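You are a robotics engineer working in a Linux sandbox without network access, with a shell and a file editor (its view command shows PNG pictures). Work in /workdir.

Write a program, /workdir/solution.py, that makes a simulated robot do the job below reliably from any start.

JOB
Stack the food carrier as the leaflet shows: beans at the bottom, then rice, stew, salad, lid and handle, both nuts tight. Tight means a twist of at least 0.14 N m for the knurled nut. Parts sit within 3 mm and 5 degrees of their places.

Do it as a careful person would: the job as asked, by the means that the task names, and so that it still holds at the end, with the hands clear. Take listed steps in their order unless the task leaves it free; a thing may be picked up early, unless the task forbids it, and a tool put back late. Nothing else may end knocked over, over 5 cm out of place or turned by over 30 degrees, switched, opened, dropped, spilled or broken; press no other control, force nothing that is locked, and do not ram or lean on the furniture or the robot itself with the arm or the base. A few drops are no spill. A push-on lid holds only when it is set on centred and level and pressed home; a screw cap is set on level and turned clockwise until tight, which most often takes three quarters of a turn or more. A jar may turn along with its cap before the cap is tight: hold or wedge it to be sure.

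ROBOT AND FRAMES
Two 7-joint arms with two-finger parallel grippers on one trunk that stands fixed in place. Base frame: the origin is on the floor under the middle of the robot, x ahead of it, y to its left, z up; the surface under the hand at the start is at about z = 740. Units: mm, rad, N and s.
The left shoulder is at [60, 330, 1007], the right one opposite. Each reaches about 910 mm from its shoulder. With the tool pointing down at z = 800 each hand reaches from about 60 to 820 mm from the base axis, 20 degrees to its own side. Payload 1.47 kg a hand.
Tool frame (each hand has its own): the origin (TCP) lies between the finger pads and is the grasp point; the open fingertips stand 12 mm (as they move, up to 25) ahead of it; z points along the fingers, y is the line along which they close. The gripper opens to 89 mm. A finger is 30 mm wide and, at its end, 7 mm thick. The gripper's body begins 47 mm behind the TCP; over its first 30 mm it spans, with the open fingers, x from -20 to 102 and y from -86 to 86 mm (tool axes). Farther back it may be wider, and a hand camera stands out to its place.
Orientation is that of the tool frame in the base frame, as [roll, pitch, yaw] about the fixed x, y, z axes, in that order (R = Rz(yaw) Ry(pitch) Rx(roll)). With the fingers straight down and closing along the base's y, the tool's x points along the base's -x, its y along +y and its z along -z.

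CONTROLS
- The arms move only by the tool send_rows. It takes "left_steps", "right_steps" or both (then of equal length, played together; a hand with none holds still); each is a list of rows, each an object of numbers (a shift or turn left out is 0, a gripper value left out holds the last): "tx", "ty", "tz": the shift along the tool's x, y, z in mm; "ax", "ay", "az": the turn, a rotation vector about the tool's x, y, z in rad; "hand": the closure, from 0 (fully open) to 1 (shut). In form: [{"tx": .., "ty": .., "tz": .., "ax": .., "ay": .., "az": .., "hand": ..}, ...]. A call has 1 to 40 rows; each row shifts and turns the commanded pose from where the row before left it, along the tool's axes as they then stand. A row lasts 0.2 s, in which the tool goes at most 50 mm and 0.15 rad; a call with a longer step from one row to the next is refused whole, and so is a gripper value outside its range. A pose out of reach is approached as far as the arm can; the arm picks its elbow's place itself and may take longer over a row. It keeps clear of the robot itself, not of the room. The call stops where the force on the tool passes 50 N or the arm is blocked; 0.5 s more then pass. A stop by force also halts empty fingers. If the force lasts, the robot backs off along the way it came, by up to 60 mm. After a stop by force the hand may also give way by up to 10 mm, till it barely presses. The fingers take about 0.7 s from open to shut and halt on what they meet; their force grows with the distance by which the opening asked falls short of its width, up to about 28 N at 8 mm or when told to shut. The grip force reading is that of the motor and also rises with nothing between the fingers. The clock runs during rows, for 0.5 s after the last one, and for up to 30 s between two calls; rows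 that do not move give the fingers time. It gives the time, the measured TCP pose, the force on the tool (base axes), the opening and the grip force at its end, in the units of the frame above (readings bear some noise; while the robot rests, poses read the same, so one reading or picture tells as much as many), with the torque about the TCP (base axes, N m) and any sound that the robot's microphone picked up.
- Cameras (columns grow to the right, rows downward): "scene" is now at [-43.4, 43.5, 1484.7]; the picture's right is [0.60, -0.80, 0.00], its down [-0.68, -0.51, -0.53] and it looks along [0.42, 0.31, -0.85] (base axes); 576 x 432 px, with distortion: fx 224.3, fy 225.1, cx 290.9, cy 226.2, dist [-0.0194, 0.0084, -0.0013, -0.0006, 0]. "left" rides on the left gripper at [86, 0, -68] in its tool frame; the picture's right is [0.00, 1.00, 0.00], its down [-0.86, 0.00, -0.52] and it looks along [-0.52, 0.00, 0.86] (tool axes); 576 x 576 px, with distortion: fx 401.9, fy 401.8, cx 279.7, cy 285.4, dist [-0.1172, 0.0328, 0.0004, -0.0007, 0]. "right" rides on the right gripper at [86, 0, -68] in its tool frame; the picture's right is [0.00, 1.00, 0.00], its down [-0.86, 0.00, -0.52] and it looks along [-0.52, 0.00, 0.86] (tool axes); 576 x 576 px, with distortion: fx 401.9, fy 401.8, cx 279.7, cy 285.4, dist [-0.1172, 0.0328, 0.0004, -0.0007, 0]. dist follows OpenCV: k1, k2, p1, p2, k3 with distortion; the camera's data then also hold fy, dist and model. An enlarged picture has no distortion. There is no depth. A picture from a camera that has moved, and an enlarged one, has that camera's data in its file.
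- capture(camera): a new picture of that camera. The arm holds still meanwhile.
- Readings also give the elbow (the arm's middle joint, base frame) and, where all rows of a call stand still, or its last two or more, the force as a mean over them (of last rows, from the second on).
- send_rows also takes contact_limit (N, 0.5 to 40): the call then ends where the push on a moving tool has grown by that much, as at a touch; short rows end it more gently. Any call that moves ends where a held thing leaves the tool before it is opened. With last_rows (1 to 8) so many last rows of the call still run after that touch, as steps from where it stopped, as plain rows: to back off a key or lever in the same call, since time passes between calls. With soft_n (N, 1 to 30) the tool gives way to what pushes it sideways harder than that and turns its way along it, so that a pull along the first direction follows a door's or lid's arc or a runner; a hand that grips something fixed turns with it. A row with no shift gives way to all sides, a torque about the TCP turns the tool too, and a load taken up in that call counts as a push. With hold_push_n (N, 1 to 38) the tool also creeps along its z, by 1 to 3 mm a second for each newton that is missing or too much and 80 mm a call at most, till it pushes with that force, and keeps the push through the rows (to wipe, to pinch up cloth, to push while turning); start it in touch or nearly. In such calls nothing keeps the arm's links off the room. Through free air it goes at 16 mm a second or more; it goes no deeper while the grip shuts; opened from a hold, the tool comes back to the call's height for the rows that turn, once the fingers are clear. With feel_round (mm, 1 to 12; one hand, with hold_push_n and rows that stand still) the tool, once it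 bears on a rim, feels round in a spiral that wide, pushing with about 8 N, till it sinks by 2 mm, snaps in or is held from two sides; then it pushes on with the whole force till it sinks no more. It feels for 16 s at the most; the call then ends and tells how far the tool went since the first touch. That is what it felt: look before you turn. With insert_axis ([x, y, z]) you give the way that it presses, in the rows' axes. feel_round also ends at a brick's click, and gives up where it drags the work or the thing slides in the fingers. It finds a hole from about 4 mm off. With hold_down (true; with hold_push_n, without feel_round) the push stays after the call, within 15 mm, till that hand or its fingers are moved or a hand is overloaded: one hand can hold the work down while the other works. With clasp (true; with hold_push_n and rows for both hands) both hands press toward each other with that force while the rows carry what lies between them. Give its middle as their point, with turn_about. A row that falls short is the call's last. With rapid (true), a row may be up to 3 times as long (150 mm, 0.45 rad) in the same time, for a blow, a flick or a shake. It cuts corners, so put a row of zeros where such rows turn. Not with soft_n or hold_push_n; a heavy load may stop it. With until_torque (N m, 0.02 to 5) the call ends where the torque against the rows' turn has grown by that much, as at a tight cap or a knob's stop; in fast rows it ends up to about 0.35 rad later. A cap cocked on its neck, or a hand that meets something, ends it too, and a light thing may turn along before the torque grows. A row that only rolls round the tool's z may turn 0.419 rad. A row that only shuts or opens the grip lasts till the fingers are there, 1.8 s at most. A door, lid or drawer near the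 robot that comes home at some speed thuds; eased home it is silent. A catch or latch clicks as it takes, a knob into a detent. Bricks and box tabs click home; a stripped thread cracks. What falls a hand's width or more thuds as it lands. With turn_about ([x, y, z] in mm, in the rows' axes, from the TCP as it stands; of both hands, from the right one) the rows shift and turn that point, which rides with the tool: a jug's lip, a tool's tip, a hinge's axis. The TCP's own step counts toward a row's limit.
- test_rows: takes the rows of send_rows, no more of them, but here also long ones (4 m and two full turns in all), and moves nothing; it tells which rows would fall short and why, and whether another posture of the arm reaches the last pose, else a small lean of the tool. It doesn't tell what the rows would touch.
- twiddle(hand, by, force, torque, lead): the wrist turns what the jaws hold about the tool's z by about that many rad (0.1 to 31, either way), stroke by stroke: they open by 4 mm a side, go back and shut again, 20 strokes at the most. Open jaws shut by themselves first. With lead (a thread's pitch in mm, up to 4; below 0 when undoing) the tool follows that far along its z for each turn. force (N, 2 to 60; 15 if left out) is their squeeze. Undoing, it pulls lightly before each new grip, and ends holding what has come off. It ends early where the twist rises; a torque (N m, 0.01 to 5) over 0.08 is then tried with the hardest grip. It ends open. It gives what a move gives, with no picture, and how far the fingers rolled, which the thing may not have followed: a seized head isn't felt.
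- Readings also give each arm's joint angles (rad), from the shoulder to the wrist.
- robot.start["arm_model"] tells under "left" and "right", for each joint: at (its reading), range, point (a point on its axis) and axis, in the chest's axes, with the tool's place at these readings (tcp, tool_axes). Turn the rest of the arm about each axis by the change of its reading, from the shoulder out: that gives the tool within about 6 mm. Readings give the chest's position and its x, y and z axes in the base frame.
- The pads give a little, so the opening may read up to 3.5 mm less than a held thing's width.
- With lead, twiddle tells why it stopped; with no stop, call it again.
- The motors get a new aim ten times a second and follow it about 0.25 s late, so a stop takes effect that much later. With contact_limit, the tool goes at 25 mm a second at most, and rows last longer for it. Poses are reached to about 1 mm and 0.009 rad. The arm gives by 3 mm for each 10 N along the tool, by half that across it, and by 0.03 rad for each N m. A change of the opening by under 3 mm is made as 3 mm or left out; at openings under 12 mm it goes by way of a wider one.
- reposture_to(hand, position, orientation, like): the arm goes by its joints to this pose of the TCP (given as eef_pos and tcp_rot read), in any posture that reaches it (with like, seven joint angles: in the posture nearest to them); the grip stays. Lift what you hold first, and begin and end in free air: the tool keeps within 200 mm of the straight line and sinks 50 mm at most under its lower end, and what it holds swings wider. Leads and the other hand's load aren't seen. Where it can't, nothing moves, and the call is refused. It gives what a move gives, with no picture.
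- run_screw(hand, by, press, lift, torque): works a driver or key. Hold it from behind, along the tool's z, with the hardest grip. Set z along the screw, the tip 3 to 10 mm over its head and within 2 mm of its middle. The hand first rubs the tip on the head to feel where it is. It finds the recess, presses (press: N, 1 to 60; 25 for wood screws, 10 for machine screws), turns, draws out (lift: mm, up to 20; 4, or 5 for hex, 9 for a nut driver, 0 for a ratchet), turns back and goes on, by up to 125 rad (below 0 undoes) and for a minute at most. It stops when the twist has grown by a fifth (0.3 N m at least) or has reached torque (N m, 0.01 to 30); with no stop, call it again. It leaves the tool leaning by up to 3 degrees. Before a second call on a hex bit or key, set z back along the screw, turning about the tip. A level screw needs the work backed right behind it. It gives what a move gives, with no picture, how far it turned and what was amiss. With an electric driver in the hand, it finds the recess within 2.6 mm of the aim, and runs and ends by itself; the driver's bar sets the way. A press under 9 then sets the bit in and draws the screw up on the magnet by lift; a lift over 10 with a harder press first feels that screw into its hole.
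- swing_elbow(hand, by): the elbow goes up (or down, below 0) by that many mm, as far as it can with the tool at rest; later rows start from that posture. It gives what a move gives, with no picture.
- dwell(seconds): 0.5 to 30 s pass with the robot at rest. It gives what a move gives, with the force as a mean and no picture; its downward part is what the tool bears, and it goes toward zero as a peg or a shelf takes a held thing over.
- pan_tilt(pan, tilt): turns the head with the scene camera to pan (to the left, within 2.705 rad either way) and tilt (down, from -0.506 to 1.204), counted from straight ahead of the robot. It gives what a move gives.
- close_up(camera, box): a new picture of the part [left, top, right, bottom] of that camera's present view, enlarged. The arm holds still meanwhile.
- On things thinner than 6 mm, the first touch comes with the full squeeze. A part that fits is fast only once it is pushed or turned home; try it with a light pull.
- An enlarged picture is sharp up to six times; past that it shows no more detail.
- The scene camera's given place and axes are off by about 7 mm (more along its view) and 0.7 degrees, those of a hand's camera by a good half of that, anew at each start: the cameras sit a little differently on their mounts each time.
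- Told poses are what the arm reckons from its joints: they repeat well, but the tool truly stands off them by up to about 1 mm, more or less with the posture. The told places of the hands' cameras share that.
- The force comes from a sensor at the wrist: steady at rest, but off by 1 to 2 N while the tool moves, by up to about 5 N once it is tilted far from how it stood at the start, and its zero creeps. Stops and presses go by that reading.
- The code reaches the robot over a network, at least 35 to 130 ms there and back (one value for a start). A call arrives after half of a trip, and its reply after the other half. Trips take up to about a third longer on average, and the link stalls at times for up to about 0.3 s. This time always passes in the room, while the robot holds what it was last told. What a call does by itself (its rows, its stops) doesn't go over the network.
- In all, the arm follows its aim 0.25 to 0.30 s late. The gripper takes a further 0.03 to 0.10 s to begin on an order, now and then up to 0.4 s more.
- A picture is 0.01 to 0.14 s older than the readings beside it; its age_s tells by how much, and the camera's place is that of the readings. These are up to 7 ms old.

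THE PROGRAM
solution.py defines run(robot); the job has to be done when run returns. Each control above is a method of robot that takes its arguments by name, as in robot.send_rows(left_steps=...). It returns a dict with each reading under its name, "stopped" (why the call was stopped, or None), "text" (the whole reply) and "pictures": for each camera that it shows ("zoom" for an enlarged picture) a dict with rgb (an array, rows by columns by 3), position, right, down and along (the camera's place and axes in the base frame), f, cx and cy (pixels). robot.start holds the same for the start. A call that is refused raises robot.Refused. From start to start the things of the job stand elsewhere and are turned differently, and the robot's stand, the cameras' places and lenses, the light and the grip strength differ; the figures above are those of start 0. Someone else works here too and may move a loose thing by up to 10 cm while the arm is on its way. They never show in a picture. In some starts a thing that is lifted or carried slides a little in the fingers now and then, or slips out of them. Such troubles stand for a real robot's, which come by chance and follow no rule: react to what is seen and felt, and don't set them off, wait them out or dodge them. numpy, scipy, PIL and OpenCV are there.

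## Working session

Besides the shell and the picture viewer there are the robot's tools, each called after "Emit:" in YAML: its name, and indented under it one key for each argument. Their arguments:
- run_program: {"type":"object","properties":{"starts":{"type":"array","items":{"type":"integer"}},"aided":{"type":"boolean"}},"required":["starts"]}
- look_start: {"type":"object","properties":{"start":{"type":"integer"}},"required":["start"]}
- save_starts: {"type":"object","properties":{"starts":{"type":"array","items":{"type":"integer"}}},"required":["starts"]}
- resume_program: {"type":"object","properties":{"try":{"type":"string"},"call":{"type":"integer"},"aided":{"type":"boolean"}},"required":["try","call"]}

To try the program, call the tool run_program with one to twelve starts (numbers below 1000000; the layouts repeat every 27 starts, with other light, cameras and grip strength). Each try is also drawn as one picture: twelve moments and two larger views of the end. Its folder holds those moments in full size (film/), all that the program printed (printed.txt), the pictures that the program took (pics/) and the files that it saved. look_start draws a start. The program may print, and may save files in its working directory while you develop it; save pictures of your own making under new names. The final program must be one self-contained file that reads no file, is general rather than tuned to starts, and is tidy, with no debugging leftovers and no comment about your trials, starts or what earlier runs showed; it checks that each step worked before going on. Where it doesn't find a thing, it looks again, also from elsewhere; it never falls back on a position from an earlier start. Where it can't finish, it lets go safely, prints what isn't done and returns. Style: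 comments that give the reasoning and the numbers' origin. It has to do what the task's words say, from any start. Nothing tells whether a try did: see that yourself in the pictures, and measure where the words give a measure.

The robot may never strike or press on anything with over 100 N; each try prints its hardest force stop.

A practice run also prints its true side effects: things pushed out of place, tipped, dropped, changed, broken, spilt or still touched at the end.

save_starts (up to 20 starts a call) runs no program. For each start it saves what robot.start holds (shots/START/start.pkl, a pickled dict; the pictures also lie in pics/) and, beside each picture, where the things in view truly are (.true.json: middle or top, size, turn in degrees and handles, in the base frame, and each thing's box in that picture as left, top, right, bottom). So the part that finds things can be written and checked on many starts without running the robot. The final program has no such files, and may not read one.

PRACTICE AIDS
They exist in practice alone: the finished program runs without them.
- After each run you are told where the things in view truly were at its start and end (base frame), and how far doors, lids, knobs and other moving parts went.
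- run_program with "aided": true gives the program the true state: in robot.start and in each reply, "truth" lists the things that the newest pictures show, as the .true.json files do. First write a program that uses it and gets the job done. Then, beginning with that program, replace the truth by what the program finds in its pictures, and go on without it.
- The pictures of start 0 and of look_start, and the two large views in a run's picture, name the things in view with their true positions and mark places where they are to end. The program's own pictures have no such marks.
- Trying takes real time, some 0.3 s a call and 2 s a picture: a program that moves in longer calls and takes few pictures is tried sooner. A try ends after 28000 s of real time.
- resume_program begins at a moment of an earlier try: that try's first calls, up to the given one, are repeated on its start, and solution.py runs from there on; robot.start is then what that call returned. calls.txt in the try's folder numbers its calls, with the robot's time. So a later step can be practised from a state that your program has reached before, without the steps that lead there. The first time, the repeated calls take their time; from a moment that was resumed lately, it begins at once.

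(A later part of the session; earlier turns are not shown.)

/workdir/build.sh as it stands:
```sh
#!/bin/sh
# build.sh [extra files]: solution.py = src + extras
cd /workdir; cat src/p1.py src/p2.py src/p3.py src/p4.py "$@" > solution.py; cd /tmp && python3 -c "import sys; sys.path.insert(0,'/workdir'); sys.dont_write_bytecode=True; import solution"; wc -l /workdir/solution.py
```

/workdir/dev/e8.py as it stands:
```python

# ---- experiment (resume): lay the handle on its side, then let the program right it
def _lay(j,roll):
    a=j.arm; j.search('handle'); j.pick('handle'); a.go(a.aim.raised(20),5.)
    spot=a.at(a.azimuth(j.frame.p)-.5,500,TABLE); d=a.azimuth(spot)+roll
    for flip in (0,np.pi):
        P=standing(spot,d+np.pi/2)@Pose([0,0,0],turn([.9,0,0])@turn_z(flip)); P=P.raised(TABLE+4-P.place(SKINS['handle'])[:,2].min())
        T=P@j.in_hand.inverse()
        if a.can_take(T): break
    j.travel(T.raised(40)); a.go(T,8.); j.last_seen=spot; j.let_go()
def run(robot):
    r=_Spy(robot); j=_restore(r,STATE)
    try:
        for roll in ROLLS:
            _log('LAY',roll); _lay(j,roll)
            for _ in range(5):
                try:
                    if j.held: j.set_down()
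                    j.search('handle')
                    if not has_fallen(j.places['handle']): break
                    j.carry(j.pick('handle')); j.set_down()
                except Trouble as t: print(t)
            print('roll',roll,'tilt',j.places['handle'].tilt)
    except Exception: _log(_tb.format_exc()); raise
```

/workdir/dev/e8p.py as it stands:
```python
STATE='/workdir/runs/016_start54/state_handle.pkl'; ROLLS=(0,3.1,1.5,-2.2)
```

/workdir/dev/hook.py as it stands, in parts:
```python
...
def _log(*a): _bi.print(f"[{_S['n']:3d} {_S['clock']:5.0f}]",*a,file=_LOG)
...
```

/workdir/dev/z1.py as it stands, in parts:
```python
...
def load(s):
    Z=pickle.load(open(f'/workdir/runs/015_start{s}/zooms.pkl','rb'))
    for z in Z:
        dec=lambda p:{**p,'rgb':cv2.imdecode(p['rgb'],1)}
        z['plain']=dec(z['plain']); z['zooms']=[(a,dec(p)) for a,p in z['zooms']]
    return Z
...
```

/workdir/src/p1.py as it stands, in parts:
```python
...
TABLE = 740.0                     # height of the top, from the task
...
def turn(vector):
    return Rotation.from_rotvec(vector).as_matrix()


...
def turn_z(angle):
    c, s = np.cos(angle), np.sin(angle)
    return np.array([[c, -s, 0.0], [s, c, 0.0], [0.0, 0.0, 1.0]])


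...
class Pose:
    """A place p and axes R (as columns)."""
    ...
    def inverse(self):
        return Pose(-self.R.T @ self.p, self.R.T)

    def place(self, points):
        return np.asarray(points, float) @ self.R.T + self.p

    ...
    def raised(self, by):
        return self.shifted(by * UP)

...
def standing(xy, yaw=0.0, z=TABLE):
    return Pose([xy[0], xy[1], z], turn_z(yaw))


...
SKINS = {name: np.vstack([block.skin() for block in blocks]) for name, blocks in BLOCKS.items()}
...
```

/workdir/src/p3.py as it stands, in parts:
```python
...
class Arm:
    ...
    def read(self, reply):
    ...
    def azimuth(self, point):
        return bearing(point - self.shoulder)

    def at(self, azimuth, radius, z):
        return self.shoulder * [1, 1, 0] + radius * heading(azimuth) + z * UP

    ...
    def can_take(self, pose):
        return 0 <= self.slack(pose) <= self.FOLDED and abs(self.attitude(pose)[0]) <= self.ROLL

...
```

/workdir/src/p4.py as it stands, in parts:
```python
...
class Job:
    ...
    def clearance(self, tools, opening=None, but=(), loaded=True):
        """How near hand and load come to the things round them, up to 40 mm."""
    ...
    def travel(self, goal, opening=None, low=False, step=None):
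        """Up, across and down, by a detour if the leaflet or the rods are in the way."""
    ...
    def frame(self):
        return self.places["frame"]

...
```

```bash
cd /workdir; sed -n 1,400p src/p4.py
```

```text
# ---------------------------------------------------------------- the job
# Where each part's origin ends up, in the frame's frame, in the leaflet's order.
SEATS = {**{name: [0, 0, DISH_FLOOR + level * PAN_PITCH] for level, name in enumerate(PANS)},
         "lid": [0, 0, 165.3], "handle": [0, 0, 165.3 + KNOB_TOP],
         "nut 1": [ROD_X, 0, 194.0], "nut 2": [-ROD_X, 0, 194.0]}
ROUND = ("lid", "nut")
# A nut drops this far down before its thread takes; under the thread the rod
# is a little thicker, and a hole that rubs on it catches at that step.
NUT_START, THREAD_END = 200.4, 191.0
STROKE = 2.3                      # the wrist screws from this roll to its opposite
# Twists: one that a free nut doesn't reach, the task's 0.14 N m with twice the
# sensor's noise on top, and one beyond which there is no need to go.
SEATED, TIGHT, AMPLE = 0.12, 0.16, 0.3
PADS = 16.0                       # the fingers press this far ahead of the TCP
# The width that the fingers meet, and how far they open to get round it.
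GRIPS = {**{name: (4.5, 27.0) for name in PANS}, "lid": (2 * KNOB_RADIUS, 62.0),
         "handle": (2 * BAR_RADIUS, 36.0), "nut": (2 * NUT_RADIUS, 42.0)}
GRIP_BY_THE_ENDS, GRIP_BY_THE_STRAP = (2 * BAR_END, FULL_OPENING), (STRAP_TOP, 27.0)
# Azimuth from the shoulder and distance of the views over the table; those
# after the first three are for things that these don't show.
OVERVIEWS = [(0.75, 580), (0.15, 580), (-0.45, 580), (-0.15, 430), (0.45, 430), (1.05, 500),
             (0.5, 700), (-0.2, 700), (-0.8, 600)]


class Job:
    def __init__(self, robot):
        self.arm = Arm(robot, "left")
        self.finder, self.ground = None, None
        self.places = {}        # the loose things and the frame, in the base frame
        self.stack = {}         # the parts on the carrier, in the frame's frame
        self.held, self.in_hand = None, None      # a name, and its pose in the tool frame
        self.width, self.opening = None, None     # of the grip, as in GRIPS
        self.spot = None        # where on the table the load can be stood if need be
        self.last_seen = None   # the place of the part that is being worked on

    # ------------------------------------------------------------ keeping clear
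    def obstacles(self, but):
        things = {**self.places, **{name: self.frame @ pose for name, pose in self.stack.items()}}
        return np.vstack([np.zeros((0, 3))] + [pose.place(SKINS[kind(name)])
                                               for name, pose in things.items() if name not in but])

    def clearance(self, tools, opening=None, but=(), loaded=True):
        """How near hand and load come to the things round them, up to 40 mm."""
        points, least = self.obstacles(but), 40.0
        hand = hand_blocks(self.arm.opening if opening is None else opening)
        for tool in tools:
            near = tool.local(points[length(points - tool.place([0, 0, -100])) < 260])
            if len(near):
                least = min(least, *(block.gap(near) for block in hand))
                if self.held and loaded:
                    near = self.in_hand.local(near)
                    least = min(least, *(block.gap(near) for block in BLOCKS[kind(self.held)]))
        return least

    def cruising_height(self):
        """The TCP's height at which fingers and load pass 14 mm over the carrier."""
        top = SEATS["handle"][2] + BAR_Z + BAR_RADIUS if "handle" in self.stack else ROD_TOP
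        hang = self.in_hand.place(SKINS[kind(self.held)])[:, 2].max() if self.held else 0.0
        return TABLE + top + 14 + max(hang, 30.0)

    def travel(self, goal, opening=None, low=False, step=None):
        """Up, across and down, by a detour if the leaflet or the rods are in the way."""
        arm, cruise = self.arm, self.cruising_height()
        step = step or (24.0 if self.held else 42.0)      # food is carried at 120 mm a second
        enough = min(20.0, self.clearance([goal], opening)) - 1.5
        best = (-np.inf, None)
        for height, inward in [(TABLE, 0)] * low + [(cruise + higher, inward)
                                                    for inward in (0, 70, 140) for higher in (0, 70)]:
            top = arm.drawn_in(arm.aim.at_height(max(arm.aim.p[2], height)))
            corners = [top, arm.drawn_in(top, inward),
                       arm.drawn_in(goal.at_height(max(goal.p[2], height)), inward), goal]
            # Straight up is the way the hand came; only the rest needs judging.
            gap = self.clearance([top] + arm.through(corners, step), opening)
            if gap > best[0] + 1:
                best = (gap, corners)
            if gap >= enough:
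                break
        if best[0] < np.clip(enough, 0.5, 4.0):
            raise Trouble("there is no free way")
        arm.run(arm.through([arm.aim] + best[1], step) or [goal], opening)

    # ------------------------------------------------------------ seeing
    @property
    def frame(self):
        return self.places["frame"]

    def look(self):
        """A picture; it also tells how the load now lies in the fingers."""
        view = self.arm.look()
        if self.held:
            self.see_load(view)
            view.hide(view.tool @ self.in_hand, [block.skin() for block in BLOCKS[kind(self.held)]])
        return view

    def see_load(self, view):
        name, before = kind(self.held), view.tool @ self.in_hand
        if abs(self.arm.opening - self.width) > 3.0:
            raise Trouble(f"the fingers have lost their hold on the {name}")
        # Between the pads a load can slide and pivot, and do little else.
        spread = hinged_spread(before, view.tool.backed(-PADS), [2.5, 0.8, 3], [0.025, 0.04, 0.025])
        if name in PANS:          # a pan slides sideways by turning about its middle
            spread[0] = np.append(0 * UP, before.R[:, 2] * 2.5 / RIM_IN)
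        result = fit([view], OUTLINES[name], before, 0.35 * spread)
        if not result.good(0.72, 0.2):
            result = best_fit([view], OUTLINES[name], (
                (before.nudged(np.array([sideways, 0, down, 0, pivot, 0]) @ spread), spread)
                for pivot in (0, 2.5, -2.5) for down in (0, 2, 4, -2) for sideways in (0, 2, -2)))
        if not result.good(0.68, 0.2):
            raise Trouble(f"the {name} doesn't lie in the fingers as it should")
        self.in_hand = view.tool.inverse() @ result.pose

    def overview(self, azimuth, radius):
        # Leaning by 0.54 rad, the hand's camera looks straight down, from 480 mm.
        self.travel(self.arm.posed(self.arm.at(azimuth, radius, TABLE + 380), lean=0.54), FULL_OPENING)
        return self.look()

    def missing(self):
        return [name for name in ("frame", *SEATS)
                if name not in self.places and name not in self.stack and name != self.held]

    def admit(self, found):
        """Enter new finds on the map, the best first, if their place is free."""
        for what, result in sorted(found, key=lambda find: -find[1].quality * find[1].seen ** 0.3):
            names = [name for name in self.missing() if kind(name) == what]
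            # Two parts' middles are at least their half widths apart.
            taken = any(apart(result.pose.p, pose.p)
                        < 0.8 * (BLOCKS[what][0].half[1] + BLOCKS[kind(other)][0].half[1])
                        for other, pose in self.places.items() if other != "leaflet")
            if names and not taken:
                self.places[names[0]] = result.pose

    def survey(self):
        """Find all things, and with their help the camera's true place."""
        arm = self.arm
        arm.go(arm.drawn_in(arm.aim.at_height(TABLE + 380)))
        views = [self.overview(*where) for where in OVERVIEWS[:3]]
        self.finder = Finder(views, arm.shoulder)
        self.admit([find for view in views for find in self.finder.find(view, OUTLINES)])
        for where in OVERVIEWS[3:]:
            if self.missing():
                views.append(self.overview(*where))
                self.admit(self.finder.find(views[-1], map(kind, self.missing())))
        if "frame" not in self.places:
            raise Trouble("the frame is nowhere to be seen")
        # The table is convex: all between the things that stand on it is table too.
        self.ground = cv2.convexHull(np.float32([pose.p[:2] for pose in self.places.values()]))
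        leaflet = self.finder.leaflet(views, self.frame)
        if leaflet:
            self.places["leaflet"] = leaflet
        over = self.frame.p - 30 * heading(arm.azimuth(self.frame.p)) + (ROD_TOP + 64) * UP
        for roll in (-2.0, 0.0, 2.0):
            self.travel(arm.drawn_in(arm.posed(over, roll)))
            views.append(self.look())
        parts = {name: pose for name, pose in self.places.items() if name != "leaflet"}
        for doubt in (1.0, 0.3):
            calibrate(arm.mount, views, parts, doubt)
        arm.mount.known = True
        self.places.update(parts)

    def refresh(self, view):
        """Check the map against a picture: things may have been moved or dropped."""
        for name, pose in list(self.places.items()):
            if name in SEATS and self.in_plain_sight(view, OUTLINES[kind(name)], pose):
                spread = flat_spread(3.0, 0.03 * (kind(name) not in ROUND))
                result = fit([view], OUTLINES[kind(name)], pose, spread)
                if self.finder.confirms(view, kind(name), result):
                    self.places[name] = result.pose
                else:
                    del self.places[name]
        if self.missing():
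            self.admit(self.finder.find(view, map(kind, self.missing())))
        if not fit([view], self.carrier_outline, self.frame, flat_spread(2.0, 0.02)).good(0.5, 0.0):
            frame = self.find_carrier(view)
            if frame and apart(frame.p, self.frame.p) > 6:
                self.places["frame"] = frame
                raise Trouble("the carrier has been moved")

    def in_plain_sight(self, view, outline, pose):
        """Mostly in the picture, seen fairly steeply, and not past the carrier or the leaflet."""
        eye, edges = view.camera.p, Edges(view, outline, pose)
        if edges.count < 0.6 * edges.total or apart(eye, pose.p) > 0.8 * (eye[2] - pose.p[2]):
            return False
        tall = self.obstacles([name for name in SEATS if name not in self.stack])
        return length(tall[::3, None] - np.linspace(pose.p + 50 * UP, eye, 20)).min() > 30

    def lookouts(self, point):
        """Views of the table, the first of them over this point if there is one."""
        if point is not None:
            radius = np.clip(apart(point, self.arm.shoulder) - 90, 380, 700)
            yield self.overview(self.arm.azimuth(point), radius)
        for where in OVERVIEWS:
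            yield self.overview(*where)

    def search(self, name):
        """Make sure that a loose part is on the map."""
        if name not in self.places:
            for view in self.lookouts(self.last_seen):
                self.refresh(view)
                if name in self.places:
                    return
            raise Trouble(f"the {kind(name)} is nowhere to be seen")

    # ------------------------------------------------------------ seeing the carrier
    def top(self):
        """The carrier's topmost wide part, and its pose in the frame's frame."""
        names = [name for name in self.stack if kind(name) != "nut"]
        return (names[-1], self.stack[names[-1]]) if names else ("frame", Pose([0, 0, 0], np.eye(3)))

    def carrier_outline(self, eye):
        name, pose = self.top()
        edges = [posed_outline(OUTLINES[name], pose, eye)]
        if name == "lid":         # it is round: the ears under it show the turn
            edges.append(posed_outline(lambda e: past_rim(PAN_EARS, e, PAN_HEIGHT),
                                       self.stack[PANS[-1]], eye))
        if name == "handle":
            lid = arc(pose.local(self.stack["lid"].place(LID_EDGE * UP)), LID_RADIUS, 80)
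            edges.append(posed_outline(lambda e: past_handle(lid, e), pose, eye))
        edges = np.vstack(edges)
        for nut in (pose.p for name, pose in self.stack.items() if kind(name) == "nut"):
            edges = edges[apart(sighted_at(edges, eye, nut[2] + NUT_TOP / 2), nut) > NUT_RADIUS + 4]
        return edges

    def find_carrier(self, view):
        """The frame's rough pose, wherever the picture shows the carrier; or None."""
        name, top = self.top()
        if "lid" in self.stack:
            plan = Plan(view, TABLE, SEATS["lid"][2] + LID_EDGE)
            places = plan.best_places(arc([0, 0, 0], LID_RADIUS, 120), [0.0], 0.15, 3)
        else:
            places = [standing(result.pose.p) for _, result in self.finder.find(view, [name], TABLE + top.p[2])]
        result = best_fit([view], self.carrier_outline, (
            (self.finder.turned(view, self.carrier_outline, place), flat_spread(2.5, 0.04)) for place in places))
        if not result or not result.good(0.6):
            return None
        # Both ends look alike; the rods keep their names.
        return standing(result.pose.p, self.frame.yaw + wrap(result.pose.yaw - self.frame.yaw, np.pi))

    def find_tip(self, view, near):
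        """The tip of a rod within about 8 mm of this point; or None.

        Steel on steel, it shows well enough in an enlarged picture only.
        """
        shifts = [0 * UP] + [4.5 * heading(angle) for angle in np.arange(6) * np.pi / 3]
        starts = [(Pose(near + shift, np.eye(3)), flat_spread(2.0)) for shift in shifts]
        close_up = self.arm.close_up(view, near)
        result = best_fit([close_up], tip_outline, starts)
        if result.good(0.72, 0.7):
            return result.pose.p
        # Where the rod's end is as grey as the strap behind it, it fits no better
        # than the hole does.  Then it has to be where the part's hole puts it.
        result = fit([close_up], tip_outline, starts[0][0], flat_spread(1.0))
        return result.pose.p if result.good(0.52, 0.7) and apart(result.pose.p, near) < 2.2 else None

    def measure_rods(self):
        """Measure the frame by its rods, with an empty hand; tells the view, or None."""
        arm = self.arm
        # From beside the line of the rods, the camera sees both alike and the top part whole.
        over = arm.posed(self.frame.p, wrap(self.frame.yaw + np.pi / 2 - arm.azimuth(self.frame.p), np.pi))
        self.travel(arm.drawn_in(over.shifted(-25 * over.R[:, 0]).at_height(self.cruising_height() + 20)))
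        view = self.look()
        rough = fit([view], self.carrier_outline, self.frame, flat_spread(3.0, 0.04))
        frame = rough.pose if rough.good(0.5) else self.find_carrier(view)
        tips = (frame or self.frame).place([[ROD_X, 0, ROD_TOP], [-ROD_X, 0, ROD_TOP]])
        # A nut hides its rod; the handle under it then has to do.
        tips = [tip if frame and shows_nut(view, Pose(tip - 9 * UP, np.eye(3))) else self.find_tip(view, tip)
                for tip in tips]
        if any(tip is None for tip in tips) or abs(apart(*tips) - 2 * ROD_X) > 2.5:
            return None
        self.places["frame"] = standing(np.mean(tips, axis=0), bearing(tips[0] - tips[1]))
        return view

    def measure_carrier(self):
        """Measure the frame, wherever it has got to; tells the view."""
        view, lookouts = self.measure_rods(), self.lookouts(self.frame.p)
        while not view:
            far = next(lookouts, None)
            if not far:
                raise Trouble("the carrier is nowhere to be seen")
            frame = self.find_carrier(far)
            if frame:
                self.places["frame"] = frame
                view = self.measure_rods()
        return view

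    def inspect(self, name):
        """Measure the carrier and look whether this part sits on it."""
        view = self.measure_carrier()
        seat = self.stack.pop(name, Pose(SEATS[name], np.eye(3)))
        if name in self.places:
            return False
        if kind(name) == "nut":
            if shows_nut(view, self.frame @ seat.at_height(ROD_TOP - 9)):
                self.stack[name] = seat
            return name in self.stack
        part = fit([view], OUTLINES[name], self.frame @ seat, flat_spread(2.5, 0.04 * (name != "lid"), 3.0, 0.03))
        if self.finder.confirms(view, name, part):
            # At this height and level, a part is on the rods or in the pan below,
            # which leaves it less play than the task allows.
            pose = self.frame.inverse() @ part.pose
            miss = pose.p - SEATS[name]
            if length(miss[:2]) < 4 and abs(miss[2]) < 2.5 and pose.tilt < 0.06:
                self.stack[name] = pose
            else:
                self.places[name] = part.pose
        return name in self.stack

    def sight_rod(self, seat):
        """Measure a rod again with the wrist as it will be over the seat: that
        takes out what is left of the camera's and the arm's errors."""
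        arm, tool = self.arm, self.frame @ seat @ self.in_hand.inverse()
        # A nut's own rod, else the one on the camera's side.
        side = np.sign(seat.p[0] or tool.R[:, 0] @ self.frame.R[:, 0])
        expected = self.frame.place([side * ROD_X, 0, ROD_TOP])

        def merit(pose):
            sight = (pose @ self.in_hand).local(np.linspace(pose.place(CAMERA), expected, 30))
            free = min(block.gap(sight) for block in BLOCKS[kind(self.held)])
            return min(free, 9.0) + min(arm.slack(pose), 0.0)

        # The tip is to lie nearly under the camera, where its height hardly counts.
        poses = [Pose(expected - tool.R @ [x, y, 0], tool.R).at_height(self.cruising_height())
                 for x, y in ((55, 0), (62, 32), (62, -32), (78, 35), (78, -35))]
        self.travel(arm.drawn_in(max(poses, key=merit)))
        tip = self.find_tip(self.look(), expected)
        if tip is None or apart(tip, expected) > 3.5:
            raise Trouble("the rod isn't where it was")
        self.places["frame"] = self.frame.shifted(tip - expected)

    # ------------------------------------------------------------ picking up
    def grasps(self, name):
        """The tool poses in which the part can be taken."""
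        place = self.places[name]
        if name in PANS:
            # By the wall, 72 degrees from an ear: there the hand passes the rods
            # and its camera sees that ear.  The tips stay 1 mm over the food.
            for ear in (0, np.pi):
                for side in (1, -1):
                    at = ear + side * np.radians(72)
                    point = 56.3 * heading(at) + (FOOD_TOP + 1 + finger_reach(27)) * UP
                    yield place @ Pose(point, turn_z(at - side * np.pi / 2) @ DOWN)
        elif name == "handle":
            # The bar is round, so the hand may lean over it, away from the carrier.
            for ear in (0, np.pi):
                for lean in (0.0, 0.2, -0.2, 0.4, -0.4):
                    yield place @ Pose(BAR_Z * UP, turn_z(ear) @ turn([lean, 0, 0]) @ DOWN).backed(7)
        else:
            floor = place.place([0, 0, LID_FACE + 1.2 if name == "lid" else 2.5])
            reach = finger_reach(GRIPS[kind(name)][0])
            for roll in (0.0, 0.8, -0.8, 1.6, -1.6):
                yield self.arm.posed(floor + reach * UP, roll)
            # Leaning outward, the hand reaches farther.  The fingertip, 30 mm
            # wide, then grips with its lower corner.
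            for lean in np.arange(0.15, 1.0, 0.07):
                for swerve in (0.0, 0.25, -0.25, 0.5, -0.5):      # to pass the leaflet
                    axes = turn_z(swerve) @ self.arm.posed(floor, lean=lean).R
                    ahead = heading(self.arm.azimuth(floor) + swerve)
                    yield Pose(floor - axes @ [-15, 0, reach] - max(1.0, 15 - 20 * lean) * ahead, axes)

    def by_the_ends(self, place):
        """The grasp on a fallen handle's bar; leaning toward the strap, it can tip the handle up."""
        bar = standing(place.place(BAR_Z * UP), bearing(place.R[:, 2]), TABLE + 2)
        tips = bar @ Pose([0, 0, 0], turn([0, 0.4, 0]) @ DOWN) @ Pose([-12, 0, 0], np.eye(3))
        return tips.backed(finger_reach(2 * BAR_END) + 1)

    def grips(self, name):
        """The kinds of grip for a part, the best first, each with its grasps."""
        place = self.places[name]
        if not has_fallen(place):
            return [(GRIPS[kind(name)], self.grasps(name))]
        # Where the bar's ends can't be got at, the handle is moved by its strap first.
        down = turn([-np.pi / 2, 0, 0])
        strap = [place @ Pose([52 * end, 5, STRAP_TOP / 2],
                              down @ turn_z(np.pi * (end > 0)) @ turn([0, -lean, 0]) @ DOWN).backed(PADS + 2)
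                 for end in (1, -1) for lean in (0.0, 0.5)]
        return [(GRIP_BY_THE_ENDS, [self.by_the_ends(place)]), (GRIP_BY_THE_STRAP, strap)]

    def settings(self, name, in_hand):
        """The seats (in the frame's frame) that differ in the part's turn only."""
        if kind(name) not in ROUND:
            return [Pose(SEATS[name], turn_z(yaw)) for yaw in (0, np.pi)]
        point = np.array(SEATS[name], float)
        if name == "lid":
            point[:2] = self.stack[PANS[-1]].p[:2]
        outward = self.arm.azimuth(self.frame.place(point)) - self.frame.yaw
        return [Pose(point, turn_z(outward + roll - in_hand.inverse().yaw)) for roll in (0, 0.8, -0.8)]

    def ease(self, tools, opening, but):
        """How much room and reach these tool poses leave, in mm; below 0 if none."""
        slack = min(self.arm.slack(tool) for tool in tools)
        roll = max(abs(self.arm.attitude(tool)[0]) for tool in tools)
        if slack < 0 or roll > Arm.ROLL:
            return -1.0
        gap = self.clearance(tools, opening, but, loaded=False)
        return min(gap, 25.0) + min(slack, 30.0) / 4 + (Arm.ROLL - roll) if gap > 3 else -1.0

    def approach(self, tool):
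        """The pose from which the hand takes its last look before a grasp, and the grasp."""
        return [self.arm.drawn_in(tool.backed(40)), tool]
```

```bash
cd /workdir; sed -n 401,740p src/p4.py
```

```text
    def best_setting(self, name, in_hand):
        """The seat that is easiest for this grip, and its ease."""
        best = (-1.0, None)
        for seat in self.settings(name, in_hand):
            low = self.frame @ seat @ in_hand.inverse()
            high = low.raised(ROD_TOP + 8 - seat.p[2])
            tools = [low.raised(by) for by in np.linspace(0, high.p[2] - low.p[2], 6)]
            ease = self.ease(tools, GRIPS[kind(name)][0 if kind(name) == "nut" else 1],
                             [name, *self.stack])
            if ease > best[0] and low.tilt < (0.5 if name == "handle" else 0.12):
                best = (ease, seat)
        return best

    def best_grasp(self, name):
        """The grasp that suits both ends of the way; failing that, its start."""
        def merit(tool):
            ease = self.ease(self.approach(tool), self.opening, [name])
            if ease < 0:
                return -np.inf
            onward = self.best_setting(name, tool.inverse() @ self.places[name])[0]
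            return ease - 30 * tool.tilt + (onward if onward >= 0 else -100)

        for (self.width, self.opening), tools in self.grips(name):
            tool = max(tools, key=merit)
            if merit(tool) > -np.inf:
                return self.places[name].inverse() @ tool
        raise Trouble(f"the {kind(name)} is out of the hand's reach")

    def pick(self, name):
        """Close the fingers on a part; tells the grasp, in the part's frame."""
        arm, expected = self.arm, self.places[name]
        self.last_seen, grasp = expected.p, self.best_grasp(name)
        over = (expected @ grasp).backed(40)
        self.travel(arm.drawn_in(over.at_height(max(over.p[2], self.cruising_height()))), self.opening)
        self.refresh(self.look())
        if name not in self.places or apart(self.places[name].p, expected.p) > 15:
            raise Trouble(f"the {kind(name)} isn't where it was")
        # From just above, where the fingers are still clear of it, look once more.
        self.travel(self.approach(self.places[name] @ grasp)[0], low=True)
        spread = flat_spread(2.5, 0.03 * (kind(name) not in ROUND), 0.7)
        view = self.look()
        result = fit([view], OUTLINES[kind(name)], self.places.pop(name), spread)
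        if not self.finder.confirms(view, kind(name), result):
            raise Trouble(f"the {kind(name)} isn't where it was")
        tool = result.pose @ grasp
        arm.go(arm.drawn_in(tool.backed(30)), 10.0)
        if arm.feel(tool, 5.0, 4.0) and tool.local(arm.pose.p)[2] < -4:
            self.let_go()
            raise Trouble(f"the fingers met something on their way to the {kind(name)}")
        arm.follow([arm.aim])
        arm.grip(0.0)
        if abs(arm.opening - self.width) > 3.0:
            self.let_go()
            raise Trouble(f"the fingers didn't close on the {kind(name)}")
        self.held, self.in_hand = name, grasp.inverse()
        return grasp

    # ------------------------------------------------------------ carrying
    def stances(self, spot, seat):
        """How the load might be stood on a spot: if it can, turned as it is to be set on."""
        arm, part = self.arm, self.arm.aim @ self.in_hand
        if (self.width, self.opening) == GRIP_BY_THE_ENDS:
            # Within 30 degrees of upright, the handle rocks onto its heavy strap.
            pose = Pose(spot, arm.posed(spot, lean=1.0).R @ self.in_hand.R)
            return [pose.raised(TABLE - pose.place(SKINS["handle"])[:, 2].min())]
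        if has_fallen(part):
            poses = [standing(spot, arm.azimuth(spot) + np.pi / 2 + roll) @ ON_ITS_SIDE
                     for roll in (0, 0.8, -0.8, 1.6, -1.6, 2.2, -2.2)]
            return [pose for pose in poses
                    if self.ease(self.approach(self.by_the_ends(pose)), FULL_OPENING, []) > 20]
        if seat:
            return [standing(spot, (self.frame @ seat).yaw)]
        if kind(self.held) in ROUND:
            return [standing(spot, part.yaw + arm.azimuth(spot) - arm.azimuth(part.p))]
        # Ears across the arm's direction leave the choice of either side.
        return [standing(spot, arm.azimuth(spot) + side * np.pi / 2) for side in (1, -1)]

    def free_spot(self):
        """A pose beside the carrier in which the load can stand."""
        arm, part = self.arm, self.arm.aim @ self.in_hand
        seat = self.best_setting(self.held, self.in_hand)[1]
        spots = [standing(self.frame.p + radius * heading(angle)).p
                 for radius in range(160, 341, 30) for angle in np.arange(0, 2 * np.pi, 0.2)]
        spots = [spot for spot in spots if 330 < apart(spot, arm.shoulder) < 670
                 and cv2.pointPolygonTest(self.ground, spot[:2].tolist(), False) > 0]
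        best = (-1.0, part)
        for spot in sorted(spots, key=lambda spot: apart(spot, part.p) + 2 * apart(spot, self.frame.p)):
            for pose in self.stances(spot, seat):
                column = [(pose @ self.in_hand.inverse()).raised(by) for by in range(0, 221, 55)]
                if all(map(arm.can_take, column)):
                    gap = self.clearance(column, self.opening)
                    if gap > best[0] + 2:
                        best = (gap, pose)
            if best[0] >= 25:
                break
        return best[1]

    def carry(self, grasp):
        """Bring the load up beside the carrier, checking on the way that the grip holds.

        Over free table it is carried low, as one carries what might spill.
        False if it can't be set on the carrier in this grip.
        """
        arm, name = self.arm, self.held

        def check():
            self.look()
            slid = self.in_hand.local(PADS * UP)[2] - grasp.place(PADS * UP)[2]
            if slid > 3.5:        # sag and the pads' give account for up to 2 mm
                raise Trouble(f"the {kind(name)} has slid in the fingers")

        self.spot = self.free_spot()
        arm.go(arm.drawn_in(arm.aim.raised(16)), 5.0)
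        check()
        tool = self.spot @ self.in_hand.inverse()
        way = arm.between(arm.aim, tool.raised(16), 24.0)
        if self.clearance(way) > 8:
            arm.run(way)
            check()
        if not self.best_setting(name, self.in_hand)[1]:
            return False
        self.travel(arm.drawn_in(tool.at_height(self.cruising_height())))
        check()
        return True

    # ------------------------------------------------------------ putting down
    def let_go(self):
        """Open, and draw the fingers straight back out of the way."""
        arm, self.held = self.arm, None
        arm.grip(self.opening)
        arm.go(arm.drawn_in(arm.aim.backed(34)), 12.0)

    def set_down(self):
        """Stand the load on its spot, gently: the grip may be failing."""
        arm, tool = self.arm, self.spot @ self.in_hand.inverse()
        way = arm.aim.step_to(tool)
        if length(way[:2]) > 20 or way[2] < -70 or length(way[3:]) > 0.3:
            # A pan that has swung down in the fingers hangs up to 70 mm lower.
            self.travel(tool.raised(70), low=True, step=12.0)
        arm.feel(tool.raised(-3), 3.0, 4.0)
        self.last_seen = self.spot.p
        self.let_go()

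    def line_up(self, seat, height):
        """Bring the load over its seat, its underside at this height in the frame."""
        arm, target = self.arm, self.frame @ seat.at_height(height)
        self.travel(target @ self.in_hand.inverse())
        for _ in range(3):
            self.look()
            marks = self.marks()
            if apart((arm.pose @ self.in_hand).place(marks), target.place(marks)).max() < 0.9:
                return
            arm.go(target @ self.in_hand.inverse(), 3.0)

    def marks(self):
        """The points of the load that have to be over their places: its holes, or its middle."""
        name = kind(self.held)
        return [[0, 0, 0]] if name in ROUND else [[side * ROD_X, 0, HOLE_Z[name]] for side in (1, -1)]

    def lower(self, seat, rest, stages):
        """Feel the load down till it rests at this height in the frame.

        Each stage is a height, a step and a force.  Where the load catches it
        is lifted off, levelled and shifted a little, each time another way.
        """
        arm, nudge, catches = self.arm, np.zeros(3), 0

        def tool(height):
            return (self.frame @ seat.at_height(height) @ self.in_hand.inverse()).shifted(nudge)

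        def reached():
            marks = np.array(self.marks())
            return (self.frame.local((arm.pose @ self.in_hand).place(marks)) - marks)[:, 2].max()

        for number, (height, step, force) in enumerate(stages):
            while True:
                arm.feel(tool(height), step, force)
                if number == 0 and self.held != "lid":
                    self.look()   # an ear on a rod's tip may just tip the load in the fingers
                stuck_at = reached()
                if stuck_at < max(height, rest) + 2.0:
                    break
                arm.go(arm.aim.raised(4), 4.0)
                catches += 1
                if catches > 9:
                    raise Trouble(f"the {kind(self.held)} sticks {stuck_at - rest:.0f} mm over its seat")
                self.look()
                # Steps of 2.4 rad spread evenly over the holes' play.
                nudge = 0.57 * np.sqrt(catches) * heading(2.4 * catches)
                arm.go(tool(stuck_at + 3), 3.0)

    def put_on(self, name):
        """Set the load on the carrier."""
        seat = self.best_setting(name, self.in_hand)[1]
        self.sight_rod(seat)
        rest = NUT_START if kind(name) == "nut" else seat.p[2]
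        stages = [(rest - 2, 1.2, 4.0 if name == "handle" else 6.0)]
        if name in PANS:
            # Slowly over the rods' ends: a miss shows as a touch before it can
            # cock the pan in the fingers, which takes about 4 N on an ear.
            stages[:0] = [(THREAD_END - 3 - HOLE_Z[name], 1.2, 3.0), (rest + 9, 5.0, 5.0)]
        self.line_up(seat, rest + 12 if name == "lid" else ROD_TOP + 4 - HOLE_Z[kind(name)])
        self.lower(seat, rest, stages)
        if name in PANS:
            self.draw_nearer()
        self.stack[name], self.last_seen = seat.at_height(rest), self.frame.place(seat.p)
        self.let_go()

    def draw_nearer(self):
        """With a pan still in the grip, slide the carrier in till a nut can be set on either rod."""
        arm = self.arm
        tools = [arm.posed(self.frame.place([side * ROD_X, 0, ROD_TOP + 46])) for side in (1, -1)]
        need = max(length(arm.drawn_in(tool).p - tool.p) for tool in tools)
        if need > 0:
            shift = -(need + 3) * heading(arm.azimuth(self.frame.p))
            arm.go(arm.aim.shifted(shift), 2.0)
            self.places["frame"] = self.frame.shifted(shift)

    # ------------------------------------------------------------ the nuts
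    def sight_nut(self, name):
        """Measure the nut under the hand from two sides, as the wrist rolls back."""
        arm, views, guess = self.arm, [], self.frame @ self.stack[name]
        for roll in (min(arm.attitude(arm.aim)[0], 0.0), STROKE):
            arm.spin(roll)
            views.append(self.look())
            views[-1].hide(self.frame @ self.stack["handle"], [BLOCKS["handle"][1].skin()])
        result = best_fit(views, nut_outline, ((guess.raised(by), flat_spread(2.0, 0.0, 2.5, 0.02))
                                               for by in (0, 5, -5, 10)), 0.7)
        if not result.good(0.55, 0.25):
            raise Trouble("the nut isn't where it was")
        # The turning fingers draw the carrier about a little.
        self.places["frame"] = self.frame.shifted((result.pose.p - guess.p) * [1, 1, 0])
        self.stack[name] = self.stack[name].raised(result.pose.p[2] - guess.p[2])
        return standing(result.pose.p, z=result.pose.p[2])

    def tighten(self, zero):
        """Turn the gripped nut on in small steps; tells the greatest twist that it bore.

        After a stop by torque the wrist springs back, which loosens the nut, so
        the last turn is a plain one.  The fingers slip on the knurl before
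        anything can come to harm; 0.6 rad take them over its next ridge.
        """
        arm, most = self.arm, 0.0
        for _ in range(12):
            arm.follow([arm.aim @ Pose([0, 0, 0], turn_z(0.05))])
            most = max(most, arm.moment[2] - zero)
            if most > AMPLE:
                break
        return most

    def screw(self, name):
        """Turn a nut down its rod till it is tight."""
        arm, bottom = self.arm, TABLE + SEATS[name][2]

        def tool(tips):
            point = standing(self.frame.place(self.stack[name].p), z=bottom + tips).p
            return arm.posed(point + finger_reach(2 * NUT_RADIUS) * UP,
                             np.clip(arm.attitude(arm.aim)[0], -STROKE, STROKE))

        # Opened by just 2.5 mm a side, the fingers turn clear of the handle's bar.
        loose, seated = 2 * NUT_RADIUS + 5, False
        self.travel(tool(34), loose)
        for stroke in range(20):      # the 6.5 turns of thread take nine
            nut, zero = self.sight_nut(name), arm.moment[2]
            gap = nut.p[2] - bottom
            if gap > NUT_START - SEATS[name][2] + 3:
                self.places[name] = nut
                del self.stack[name]
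                raise Trouble("the nut hasn't sunk on to its thread")
            # Fingertips 5 mm over the strap cover the knurl all the way down.
            if stroke == 0 or apart(arm.pose.p, nut.p) > 1.2:
                arm.feel(tool(5), 4.0, 5.0)
            arm.grip(0.0)
            # The pictures give the gap to about 1.5 mm; a nut that binds higher isn't home.
            if seated and self.tighten(zero) >= TIGHT and gap < 2.5:
                return self.let_go()
            # A stop comes 0.25 s late: near the end, turn slowly.
            seated = arm.spin(-STROKE, Arm.ROW_ROLL if gap > 1.8 else 0.1, until_torque=SEATED)
            arm.grip(loose)
        raise Trouble("the nut doesn't get tight")

    # ------------------------------------------------------------ the whole
    def bring(self, name):
        """Bring a loose part to its seat, taking a new grip on the way if need be."""
        for _ in range(4):
            self.search(name)
            if self.carry(self.pick(name)):
                return self.put_on(name)
            self.set_down()
        raise Trouble(f"no grip on the {kind(name)} suits its seat")

    def assemble(self, name):
        """Bring a part and look at the outcome, again and again till it is in place."""
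        self.last_seen = None
        for attempt in range(12):
            try:
                if self.held:
                    self.set_down()
                if attempt and self.inspect(name):
                    if kind(name) == "nut":
                        self.screw(name)
                    return True
                self.bring(name)
            except Trouble as trouble:
                print(f"{name}: {trouble}")
                if self.held and self.arm.opening < self.width - 2.0:
                    self.last_seen, self.held = (self.arm.pose @ self.in_hand).p, None
        return False

    def work(self, done):
        """Do the job, and enter each part in `done` once it is seen to be in place."""
        self.survey()
        for name in SEATS:
            # Each inspection measures the carrier for the next part, but screwing moves it.
            if name in (PANS[0], "nut 2"):
                self.measure_carrier()
            if self.assemble(name):
                done.append(name)
            elif kind(name) != "nut":     # only the second nut doesn't rest on the part before it
                return

    def withdraw(self):
        """Leave the load on the table, if there is one, and take the hand away."""
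        arm = self.arm
        if self.held:
            self.set_down()
        self.travel(arm.posed(arm.at(0.3, 380, TABLE + 360)))


def run(robot):
    other, job, done = Arm(robot, "right"), Job(robot), []
    aside = other.posed(other.at(0.1, 280, TABLE + 360), other.attitude(other.aim)[0])
    for step in (lambda: other.go(aside, 45.0), lambda: job.work(done), job.withdraw):
        try:
            step()
        except (Trouble, robot.Refused) as trouble:
            print(trouble)
    undone = [name for name in SEATS if name not in done]
    print("Not done: " + ", ".join(undone) if undone else "The carrier is stacked and both nuts are tight.")
```

```bash
cd /workdir; ls runs/018_start54; tail -12 runs/018_start54/calls.txt | cut -c1-300; cat dev/hook.py; python3 - <<'E'
import pickle
s=pickle.load(open('shots/0/start.pkl','rb'))
import pprint; pprint.pprint(s['arm_model']['left'])
E
```

```text
calls.txt
film
film.png
log.txt
ov0.jpg
pics
printed.txt
solution.py
165 250.5 s send_rows
166 251.3 s send_rows
167 252.3 s send_rows
168 253.9 s send_rows
169 262.6 s send_rows
170 263.6 s send_rows
171 265.2 s dwell
172 266.0 s send_rows
173 267.6 s dwell
174 268.6 s send_rows
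175 270.1 s dwell
176 271.0 s send_rows

# ======== DEV HOOK (not in the final file)
import pickle as _pk, sys as _sys, time as _time, traceback as _tb, builtins as _bi
np.set_printoptions(suppress=True,precision=2,linewidth=200)
_LOG=open('log.txt','w',buffering=1); _S=dict(n=0,clock=0,truth={},job=None,ov=0)
def _log(*a): _bi.print(f"[{_S['n']:3d} {_S['clock']:5.0f}]",*a,file=_LOG)
def print(*a): _log('PRINT',*a); _bi.print(f"[{_S['n']}]",*a)
_NM={'black bean pan':'beans','white rice pan':'rice','red stew pan':'stew','green salad pan':'salad','carrier frame':'frame','carrier lid':'lid','carrying handle':'handle','knurled nut':'nut'}
class _Spy:
    def __init__(s,r): s._r=r; s.start=r.start; s.Refused=r.Refused
    def __getattr__(s,k):
        f=getattr(s._r,k)
        def g(**a):
            o=f(**a); _S['n']+=1; _S['clock']=o.get('clock',_S['clock'])
            if k in('capture','close_up'):
                if 'truth' in o and k=='capture': _log('   truth',' '.join(f"{_NM[t['name']]}({t['centre'][0]:.0f},{t['centre'][1]:.0f},{t['foot_top_z'][0]:.0f},y{t['yaw']:.0f},t{t['tilt']:.0f})" for t in o['truth'] if t['name'] in _NM))
            else:
                rows=a.get('left_steps',[]); e={x:y for x,y in a.items() if 'steps' not in x}
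                _log(k,len(rows),e or '',o['left_eef_pos'],'J7',o['left_joint angles'][6],'F',o['left_force'],'M',o['left_moment'],'w',o['left_grip_width'],(o['stopped'] or '').replace('stopped in ','').replace(' (left hand)','').replace('the force on the tool changed by as much as was asked','TOUCH').replace('the commanded pose now lies on the row\'s line, as far along as the tool got',''))
            return o
        return g
_fit=fit
def fit(views,outline,guess,spread):
    r=_fit(views,outline,guess,spread); fr=_sys._getframe(1)
    if fr.f_code.co_name=='best_fit': fr=fr.f_back
    if fr.f_code.co_name=='find_carrier' and r.quality<.6: return r
    who=fr.f_code.co_name
    if who not in('guesses','find','calibrate') and (who!='refresh' or r.quality<.6 or length(r.pose.p-guess.p)>2):
        nm=fr.f_locals.get('name',''); d=r.pose.p-guess.p
        _log(f'   fit {who} {nm} q{r.quality:.2f} s{r.seen:.2f} at',r.pose.p.round(1),f'yaw{np.degrees(r.pose.yaw):.1f} tilt{np.degrees(r.pose.tilt):.1f} d',d.round(1),np.degrees(turn_vector(r.pose.R@guess.R.T)).round(1),f"ov{_S['ov']}")
        if (who!='refresh' or r.quality<.6) and (who not in('see_load','find_tip') or _S.get('lastov')!=_S['n'] or r.quality>.7):
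            _S['lastov']=_S['n']
            ims=[]
            for v in views:
                im=np.ascontiguousarray(v.rgb[...,::-1].astype(np.uint8)); px=v.project(r.pose.place(outline(r.pose.local(v.camera.p))[:,0]))
                for (a,b),ok in zip(px,v.shows(px)):
                    if 0<=a<im.shape[1]-1 and 0<=b<im.shape[0]-1: im[int(round(b)),int(round(a))]=(0,255,255) if ok else (255,0,255)
                ims.append(im)
            cv2.imwrite(f"ov{_S['ov']}.jpg",np.hstack(ims),[1,92])
        _S['ov']+=1
    return r
def _trace(name):
    f=getattr(Job,name)
    def g(s,*a,**k):
        _S['job']=s; _log('>>',name,*[x for x in a if isinstance(x,(str,float,int))])
        if name=='assemble': _pk.dump(_state(s),open(f"state_{a[0].replace(' ','')}.pkl",'wb'))
        o=f(s,*a,**k)
        if name=='survey': _log('mount',s.arm.mount.error[:3],s.arm.mount.error[3:]*1000,{k:v.p[:2].round().tolist() for k,v in s.places.items()})
        if name=='measure_rods': _log('   frame',o is not None,s.frame.p,round(np.degrees(s.frame.yaw),1))
        if name=='sight_rod': _log('   frame',s.frame.p)
        if name in('inspect','assemble','screw','tighten'): _log('<<',name,o if not isinstance(o,Pose) else (o.p,o.tilt))
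        if name=='inspect' and a[0] in s.stack: _log('   rel',s.stack[a[0]].p-SEATS[a[0]],np.degrees(s.stack[a[0]].tilt))
        return o
    setattr(Job,name,g)
def _state(s):
    P=lambda d:{k:(v.p,v.R) for k,v in d.items()}; m=s.arm.mount.on_tool()
    return dict(n=_S['n'],places=P(s.places),stack=P(s.stack),err=s.arm.mount.error,told=(m.p,m.R),finder=s.finder.__dict__,ground=s.ground)
def _restore(robot,path):
    d=_pk.load(open(path,'rb')); st=dict(robot.start)
    if 'arm_model' not in st: st['arm_model']=_pk.load(open('/workdir/shots/0/start.pkl','rb'))['arm_model']
    st.update(robot.dwell(seconds=.5)); robot.start=st
    j=Job(robot); P=lambda d:{k:Pose(*v) for k,v in d.items()}
    j.places,j.stack,j.ground=P(d['places']),P(d['stack']),d['ground']; m=j.arm.mount; m.error,m.known,m.told=d['err'],True,[Pose(*d['told'])]*20
    j.finder=Finder.__new__(Finder); j.finder.__dict__.update(d['finder']); _S['n']=d['n']+1
    return j
for _n in ('survey','search','pick','carry','set_down','measure_rods','sight_rod','line_up','lower','inspect','screw','tighten','assemble','let_go','withdraw'):
    if hasattr(Job,_n): _trace(_n)
_run=run
def run(robot):
    try: _run(_Spy(robot))
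    except Exception: _log(_tb.format_exc()); raise
{'at': [-1.33081, -0.392, 0.86813, 2.13628, 0.30857, 1.27985, 2.5494],
 'axis': [[0.0, 0.0, -1.0],
          [-0.9713, 0.2377, 0.0],
          [0.0908, 0.371, -0.9242],
          [-0.4601, 0.8387, 0.2915],
          [-0.7944, -0.5355, 0.2868],
          [-0.5588, 0.8293, 0.0006],
          [0.0003, -0.0005, 1.0]],
 'point': [[60.0, 330.0, 0.0],
           [60.0, 330.0, 0.0],
           [33.4, 221.3, 270.8],
           [79.8, 242.2, 283.7],
           [382.6, 417.9, 256.2],
           [382.6, 417.9, 256.2],
           [445.6, 460.4, 159.2]],
 'range': [[-3.05433, 3.05433],
           [-2.02458, 2.05949],
           [-3.05433, 3.05433],
           [-0.05236, 3.15905],
           [-3.05433, 3.05433],
           [-1.65806, 3.10669],
           [-3.05433, 3.05433]],
 'slides': [False, False, False, False, False, False, False],
 'tcp': [445.5, 460.5, 9.4],
 'tool_axes': [[-1.0, -0.0007, 0.0003],
               [-0.0007, 1.0, 0.0005],
               [-0.0003, 0.0005, -1.0]]}
```

```bash
cd /workdir; python3 - <<'E'
s=open('dev/e8.py').read()
a=s.index("    spot=a.at("); b=s.index("    j.travel(T.raised(40))")
s=s[:a]+'''    for r,flip in [(r,f) for r in range(520,300,-20) for f in (0,np.pi)]:
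        spot=a.at(a.azimuth(j.frame.p)-.55,r,TABLE); d=a.azimuth(spot)+roll
        P=standing(spot,d+np.pi/2)@Pose([0,0,0],turn([.9,0,0])@turn_z(flip)); P=P.raised(TABLE+4-P.place(SKINS['handle'])[:,2].min())
        T=P@j.in_hand.inverse()
        if a.can_take(T) and a.can_take(T.raised(40)) and j.clearance([T])>15: break
    _log('lay at',r,flip,T.p)
'''+s[b:]
open('dev/e8.py','w').write(s)
s=open('dev/e8p.py').read().replace("(0,3.1,1.5,-2.2)","(3.1,1.5,-2.2,0)")
open('dev/e8p.py','w').write(s)
E
./build.sh dev/hook.py dev/e8.py dev/e8p.py
```

```text
1940 /workdir/solution.py
```

Emit:
resume_program:
  try: "016_start54"
  call: 158
  aided: true

```text
start 54: the program crashed; ended at 268 s after 17 calls; force stops 0; side effects: lc handle is still touched; picture: runs/019_start54/film.png
truly, at the start (base frame, mm): carrier frame middle [669.0, 446.0, 843.0], turned -78.0 degrees; black bean pan middle [467.0, 199.0, 763.0], turned 95.0 degrees; white rice pan middle [668.0, 672.0, 763.0], turned -77.0 degrees; red stew pan middle [485.0, 685.0, 763.0], turned -89.0 degrees; green salad pan middle [657.0, 195.0, 763.0], turned -102.0 degrees; carrier lid middle [518.0, 860.0, 751.0], turned 179.0 degrees; carrying handle middle [520.0, 471.0, 764.0], turned 98.0 degrees; knurled nut middle [566.0, 64.0, 748.0], turned -106.0 degrees; knurled nut middle [640.0, 27.0, 748.0], turned -41.0 degrees
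truly, at the end (base frame, mm): carrier frame middle [669.0, 446.0, 843.0], turned -78.0 degrees; black bean pan middle [670.0, 447.0, 768.0], turned 102.0 degrees; white rice pan middle [670.0, 447.0, 808.0], turned -78.0 degrees; red stew pan middle [670.0, 447.0, 848.0], turned -78.0 degrees; green salad pan middle [669.0, 446.0, 888.0], turned -78.0 degrees; carrier lid middle [669.0, 446.0, 916.0], turned -174.0 degrees; carrying handle middle [345.0, 221.0, 988.0], turned 67.0 degrees; knurled nut middle [566.0, 64.0, 748.0], turned -106.0 degrees; knurled nut middle [640.0, 27.0, 748.0], turned -41.0 degrees
Traceback (most recent call last):
  File "solution.py", line 1930, in run
    _log('LAY',roll); _lay(j,roll)
                      ~~~~^^^^^^^^
  File "solution.py", line 1925, in _lay
    j.travel(T.raised(40)); a.go(T,8.); j.last_seen=spot; j.let_go()
    ~~~~~~~~^^^^^^^^^^^^^^
  File "solution.py", line 1185, in travel
    arm.run(arm.through([arm.aim] + best[1], step) or [goal], opening)
    ~~~~~~~^^^^^^^^^^^^^^^^^^^^^^^^^^^^^^^^^^^^^^^^^^^^^^^^^^^^^^^^^^^
  File "solution.py", line 1071, in run
    raise Trouble("the arm doesn't get to its aim")
<run_path>.Trouble: the arm doesn't get to its aim
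```

```bash
cd /workdir; grep -v truth runs/019_start54/log.txt | cut -c1-200 | sed -n 10,30p
```

```text
[166   251] send_rows 1  [519.3, 471.2, 787.8] J7 1.337 F [-0.2, -0.2, -0.2] M [0.05, -0.02, 0.0] w 35.5 
[167   253] send_rows 1  [519.2, 471.2, 787.8] J7 1.333 F [-0.1, -0.2, 0.1] M [0.15, 0.03, 0.01] w 15.5 
[168   254] send_rows 5  [519.7, 471.5, 807.8] J7 1.346 F [-0.1, -0.3, -1.6] M [0.06, 0.0, 0.0] w 15.5 
[168   254] lay at 320 3.141592653589793 [325.31 230.91 783.82]
[169   260] send_rows 33  [326.3, 229.7, 1007.9] J7 2.218 F [-0.5, 0.5, -0.6] M [0.05, 0.17, -0.05] w 15.5 
[170   262] dwell 0 {'seconds': 1.0} [326.2, 229.8, 1007.5] J7 2.218 F [-0.7, 0.4, -0.6] M [0.05, 0.12, -0.03] w 15.5 
[171   263] send_rows 11  [327.1, 230.2, 1006.1] J7 2.213 F [-0.6, 0.4, -0.1] M [0.07, 0.17, -0.03] w 15.5 
[172   264] dwell 0 {'seconds': 1.0} [327.1, 230.3, 1006.2] J7 2.213 F [-0.7, 0.6, -0.2] M [0.05, 0.16, -0.04] w 15.5 
[173   265] send_rows 11  [327.6, 230.3, 1004.3] J7 2.218 F [-0.1, 0.2, -0.1] M [0.1, 0.22, -0.02] w 15.5 
[174   267] dwell 0 {'seconds': 1.0} [327.7, 230.1, 1004.5] J7 2.222 F [0.0, 0.2, -0.3] M [0.08, 0.22, -0.03] w 15.5 
[175   268] send_rows 11  [328.0, 228.9, 1002.7] J7 2.224 F [-0.5, 0.1, 0.0] M [0.11, 0.19, 0.0] w 15.5 
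[175   268] Traceback (most recent call last):
  File "solution.py", line 1930, in run
    _log('LAY',roll); _lay(j,roll)
                      ~~~~^^^^^^^^
  File "solution.py", line 1925, in _lay
    j.travel(T.raised(40)); a.go(T,8.); j.last_seen=spot; j.let_go()
    ~~~~~~~~^^^^^^^^^^^^^^
  File "solution.py", line 1185, in travel
    arm.run(arm.through([arm.aim] + best[1], step) or [goal], opening)
    ~~~~~~~^^^^^^^^^^^^^^^^^^^^^^^^^^^^^^^^^^^^^^^^^^^^^^^^^^^^^^^^^^^
```

```bash
cd /workdir; python3 - <<'E'
s=open('dev/e8.py').read()
a=s.index("    for r,flip in"); b=s.index("        P=standing")
s=s[:a]+'''    for r,flip,az in [(r,f,az) for r in (540,580,500,620,460,660,420,380) for az in (-.45,.45,.6) for f in (0,np.pi)]:
        spot=a.at(a.azimuth(j.frame.p)+az,r,TABLE); d=a.azimuth(spot)+roll
'''+s[b:]
s=s.replace("    _log('lay at'","    else: raise SystemError('no place')\n    _log('lay at'")
open('dev/e8.py','w').write(s)
E
./build.sh dev/hook.py dev/e8.py dev/e8p.py
```

```text
1941 /workdir/solution.py
```

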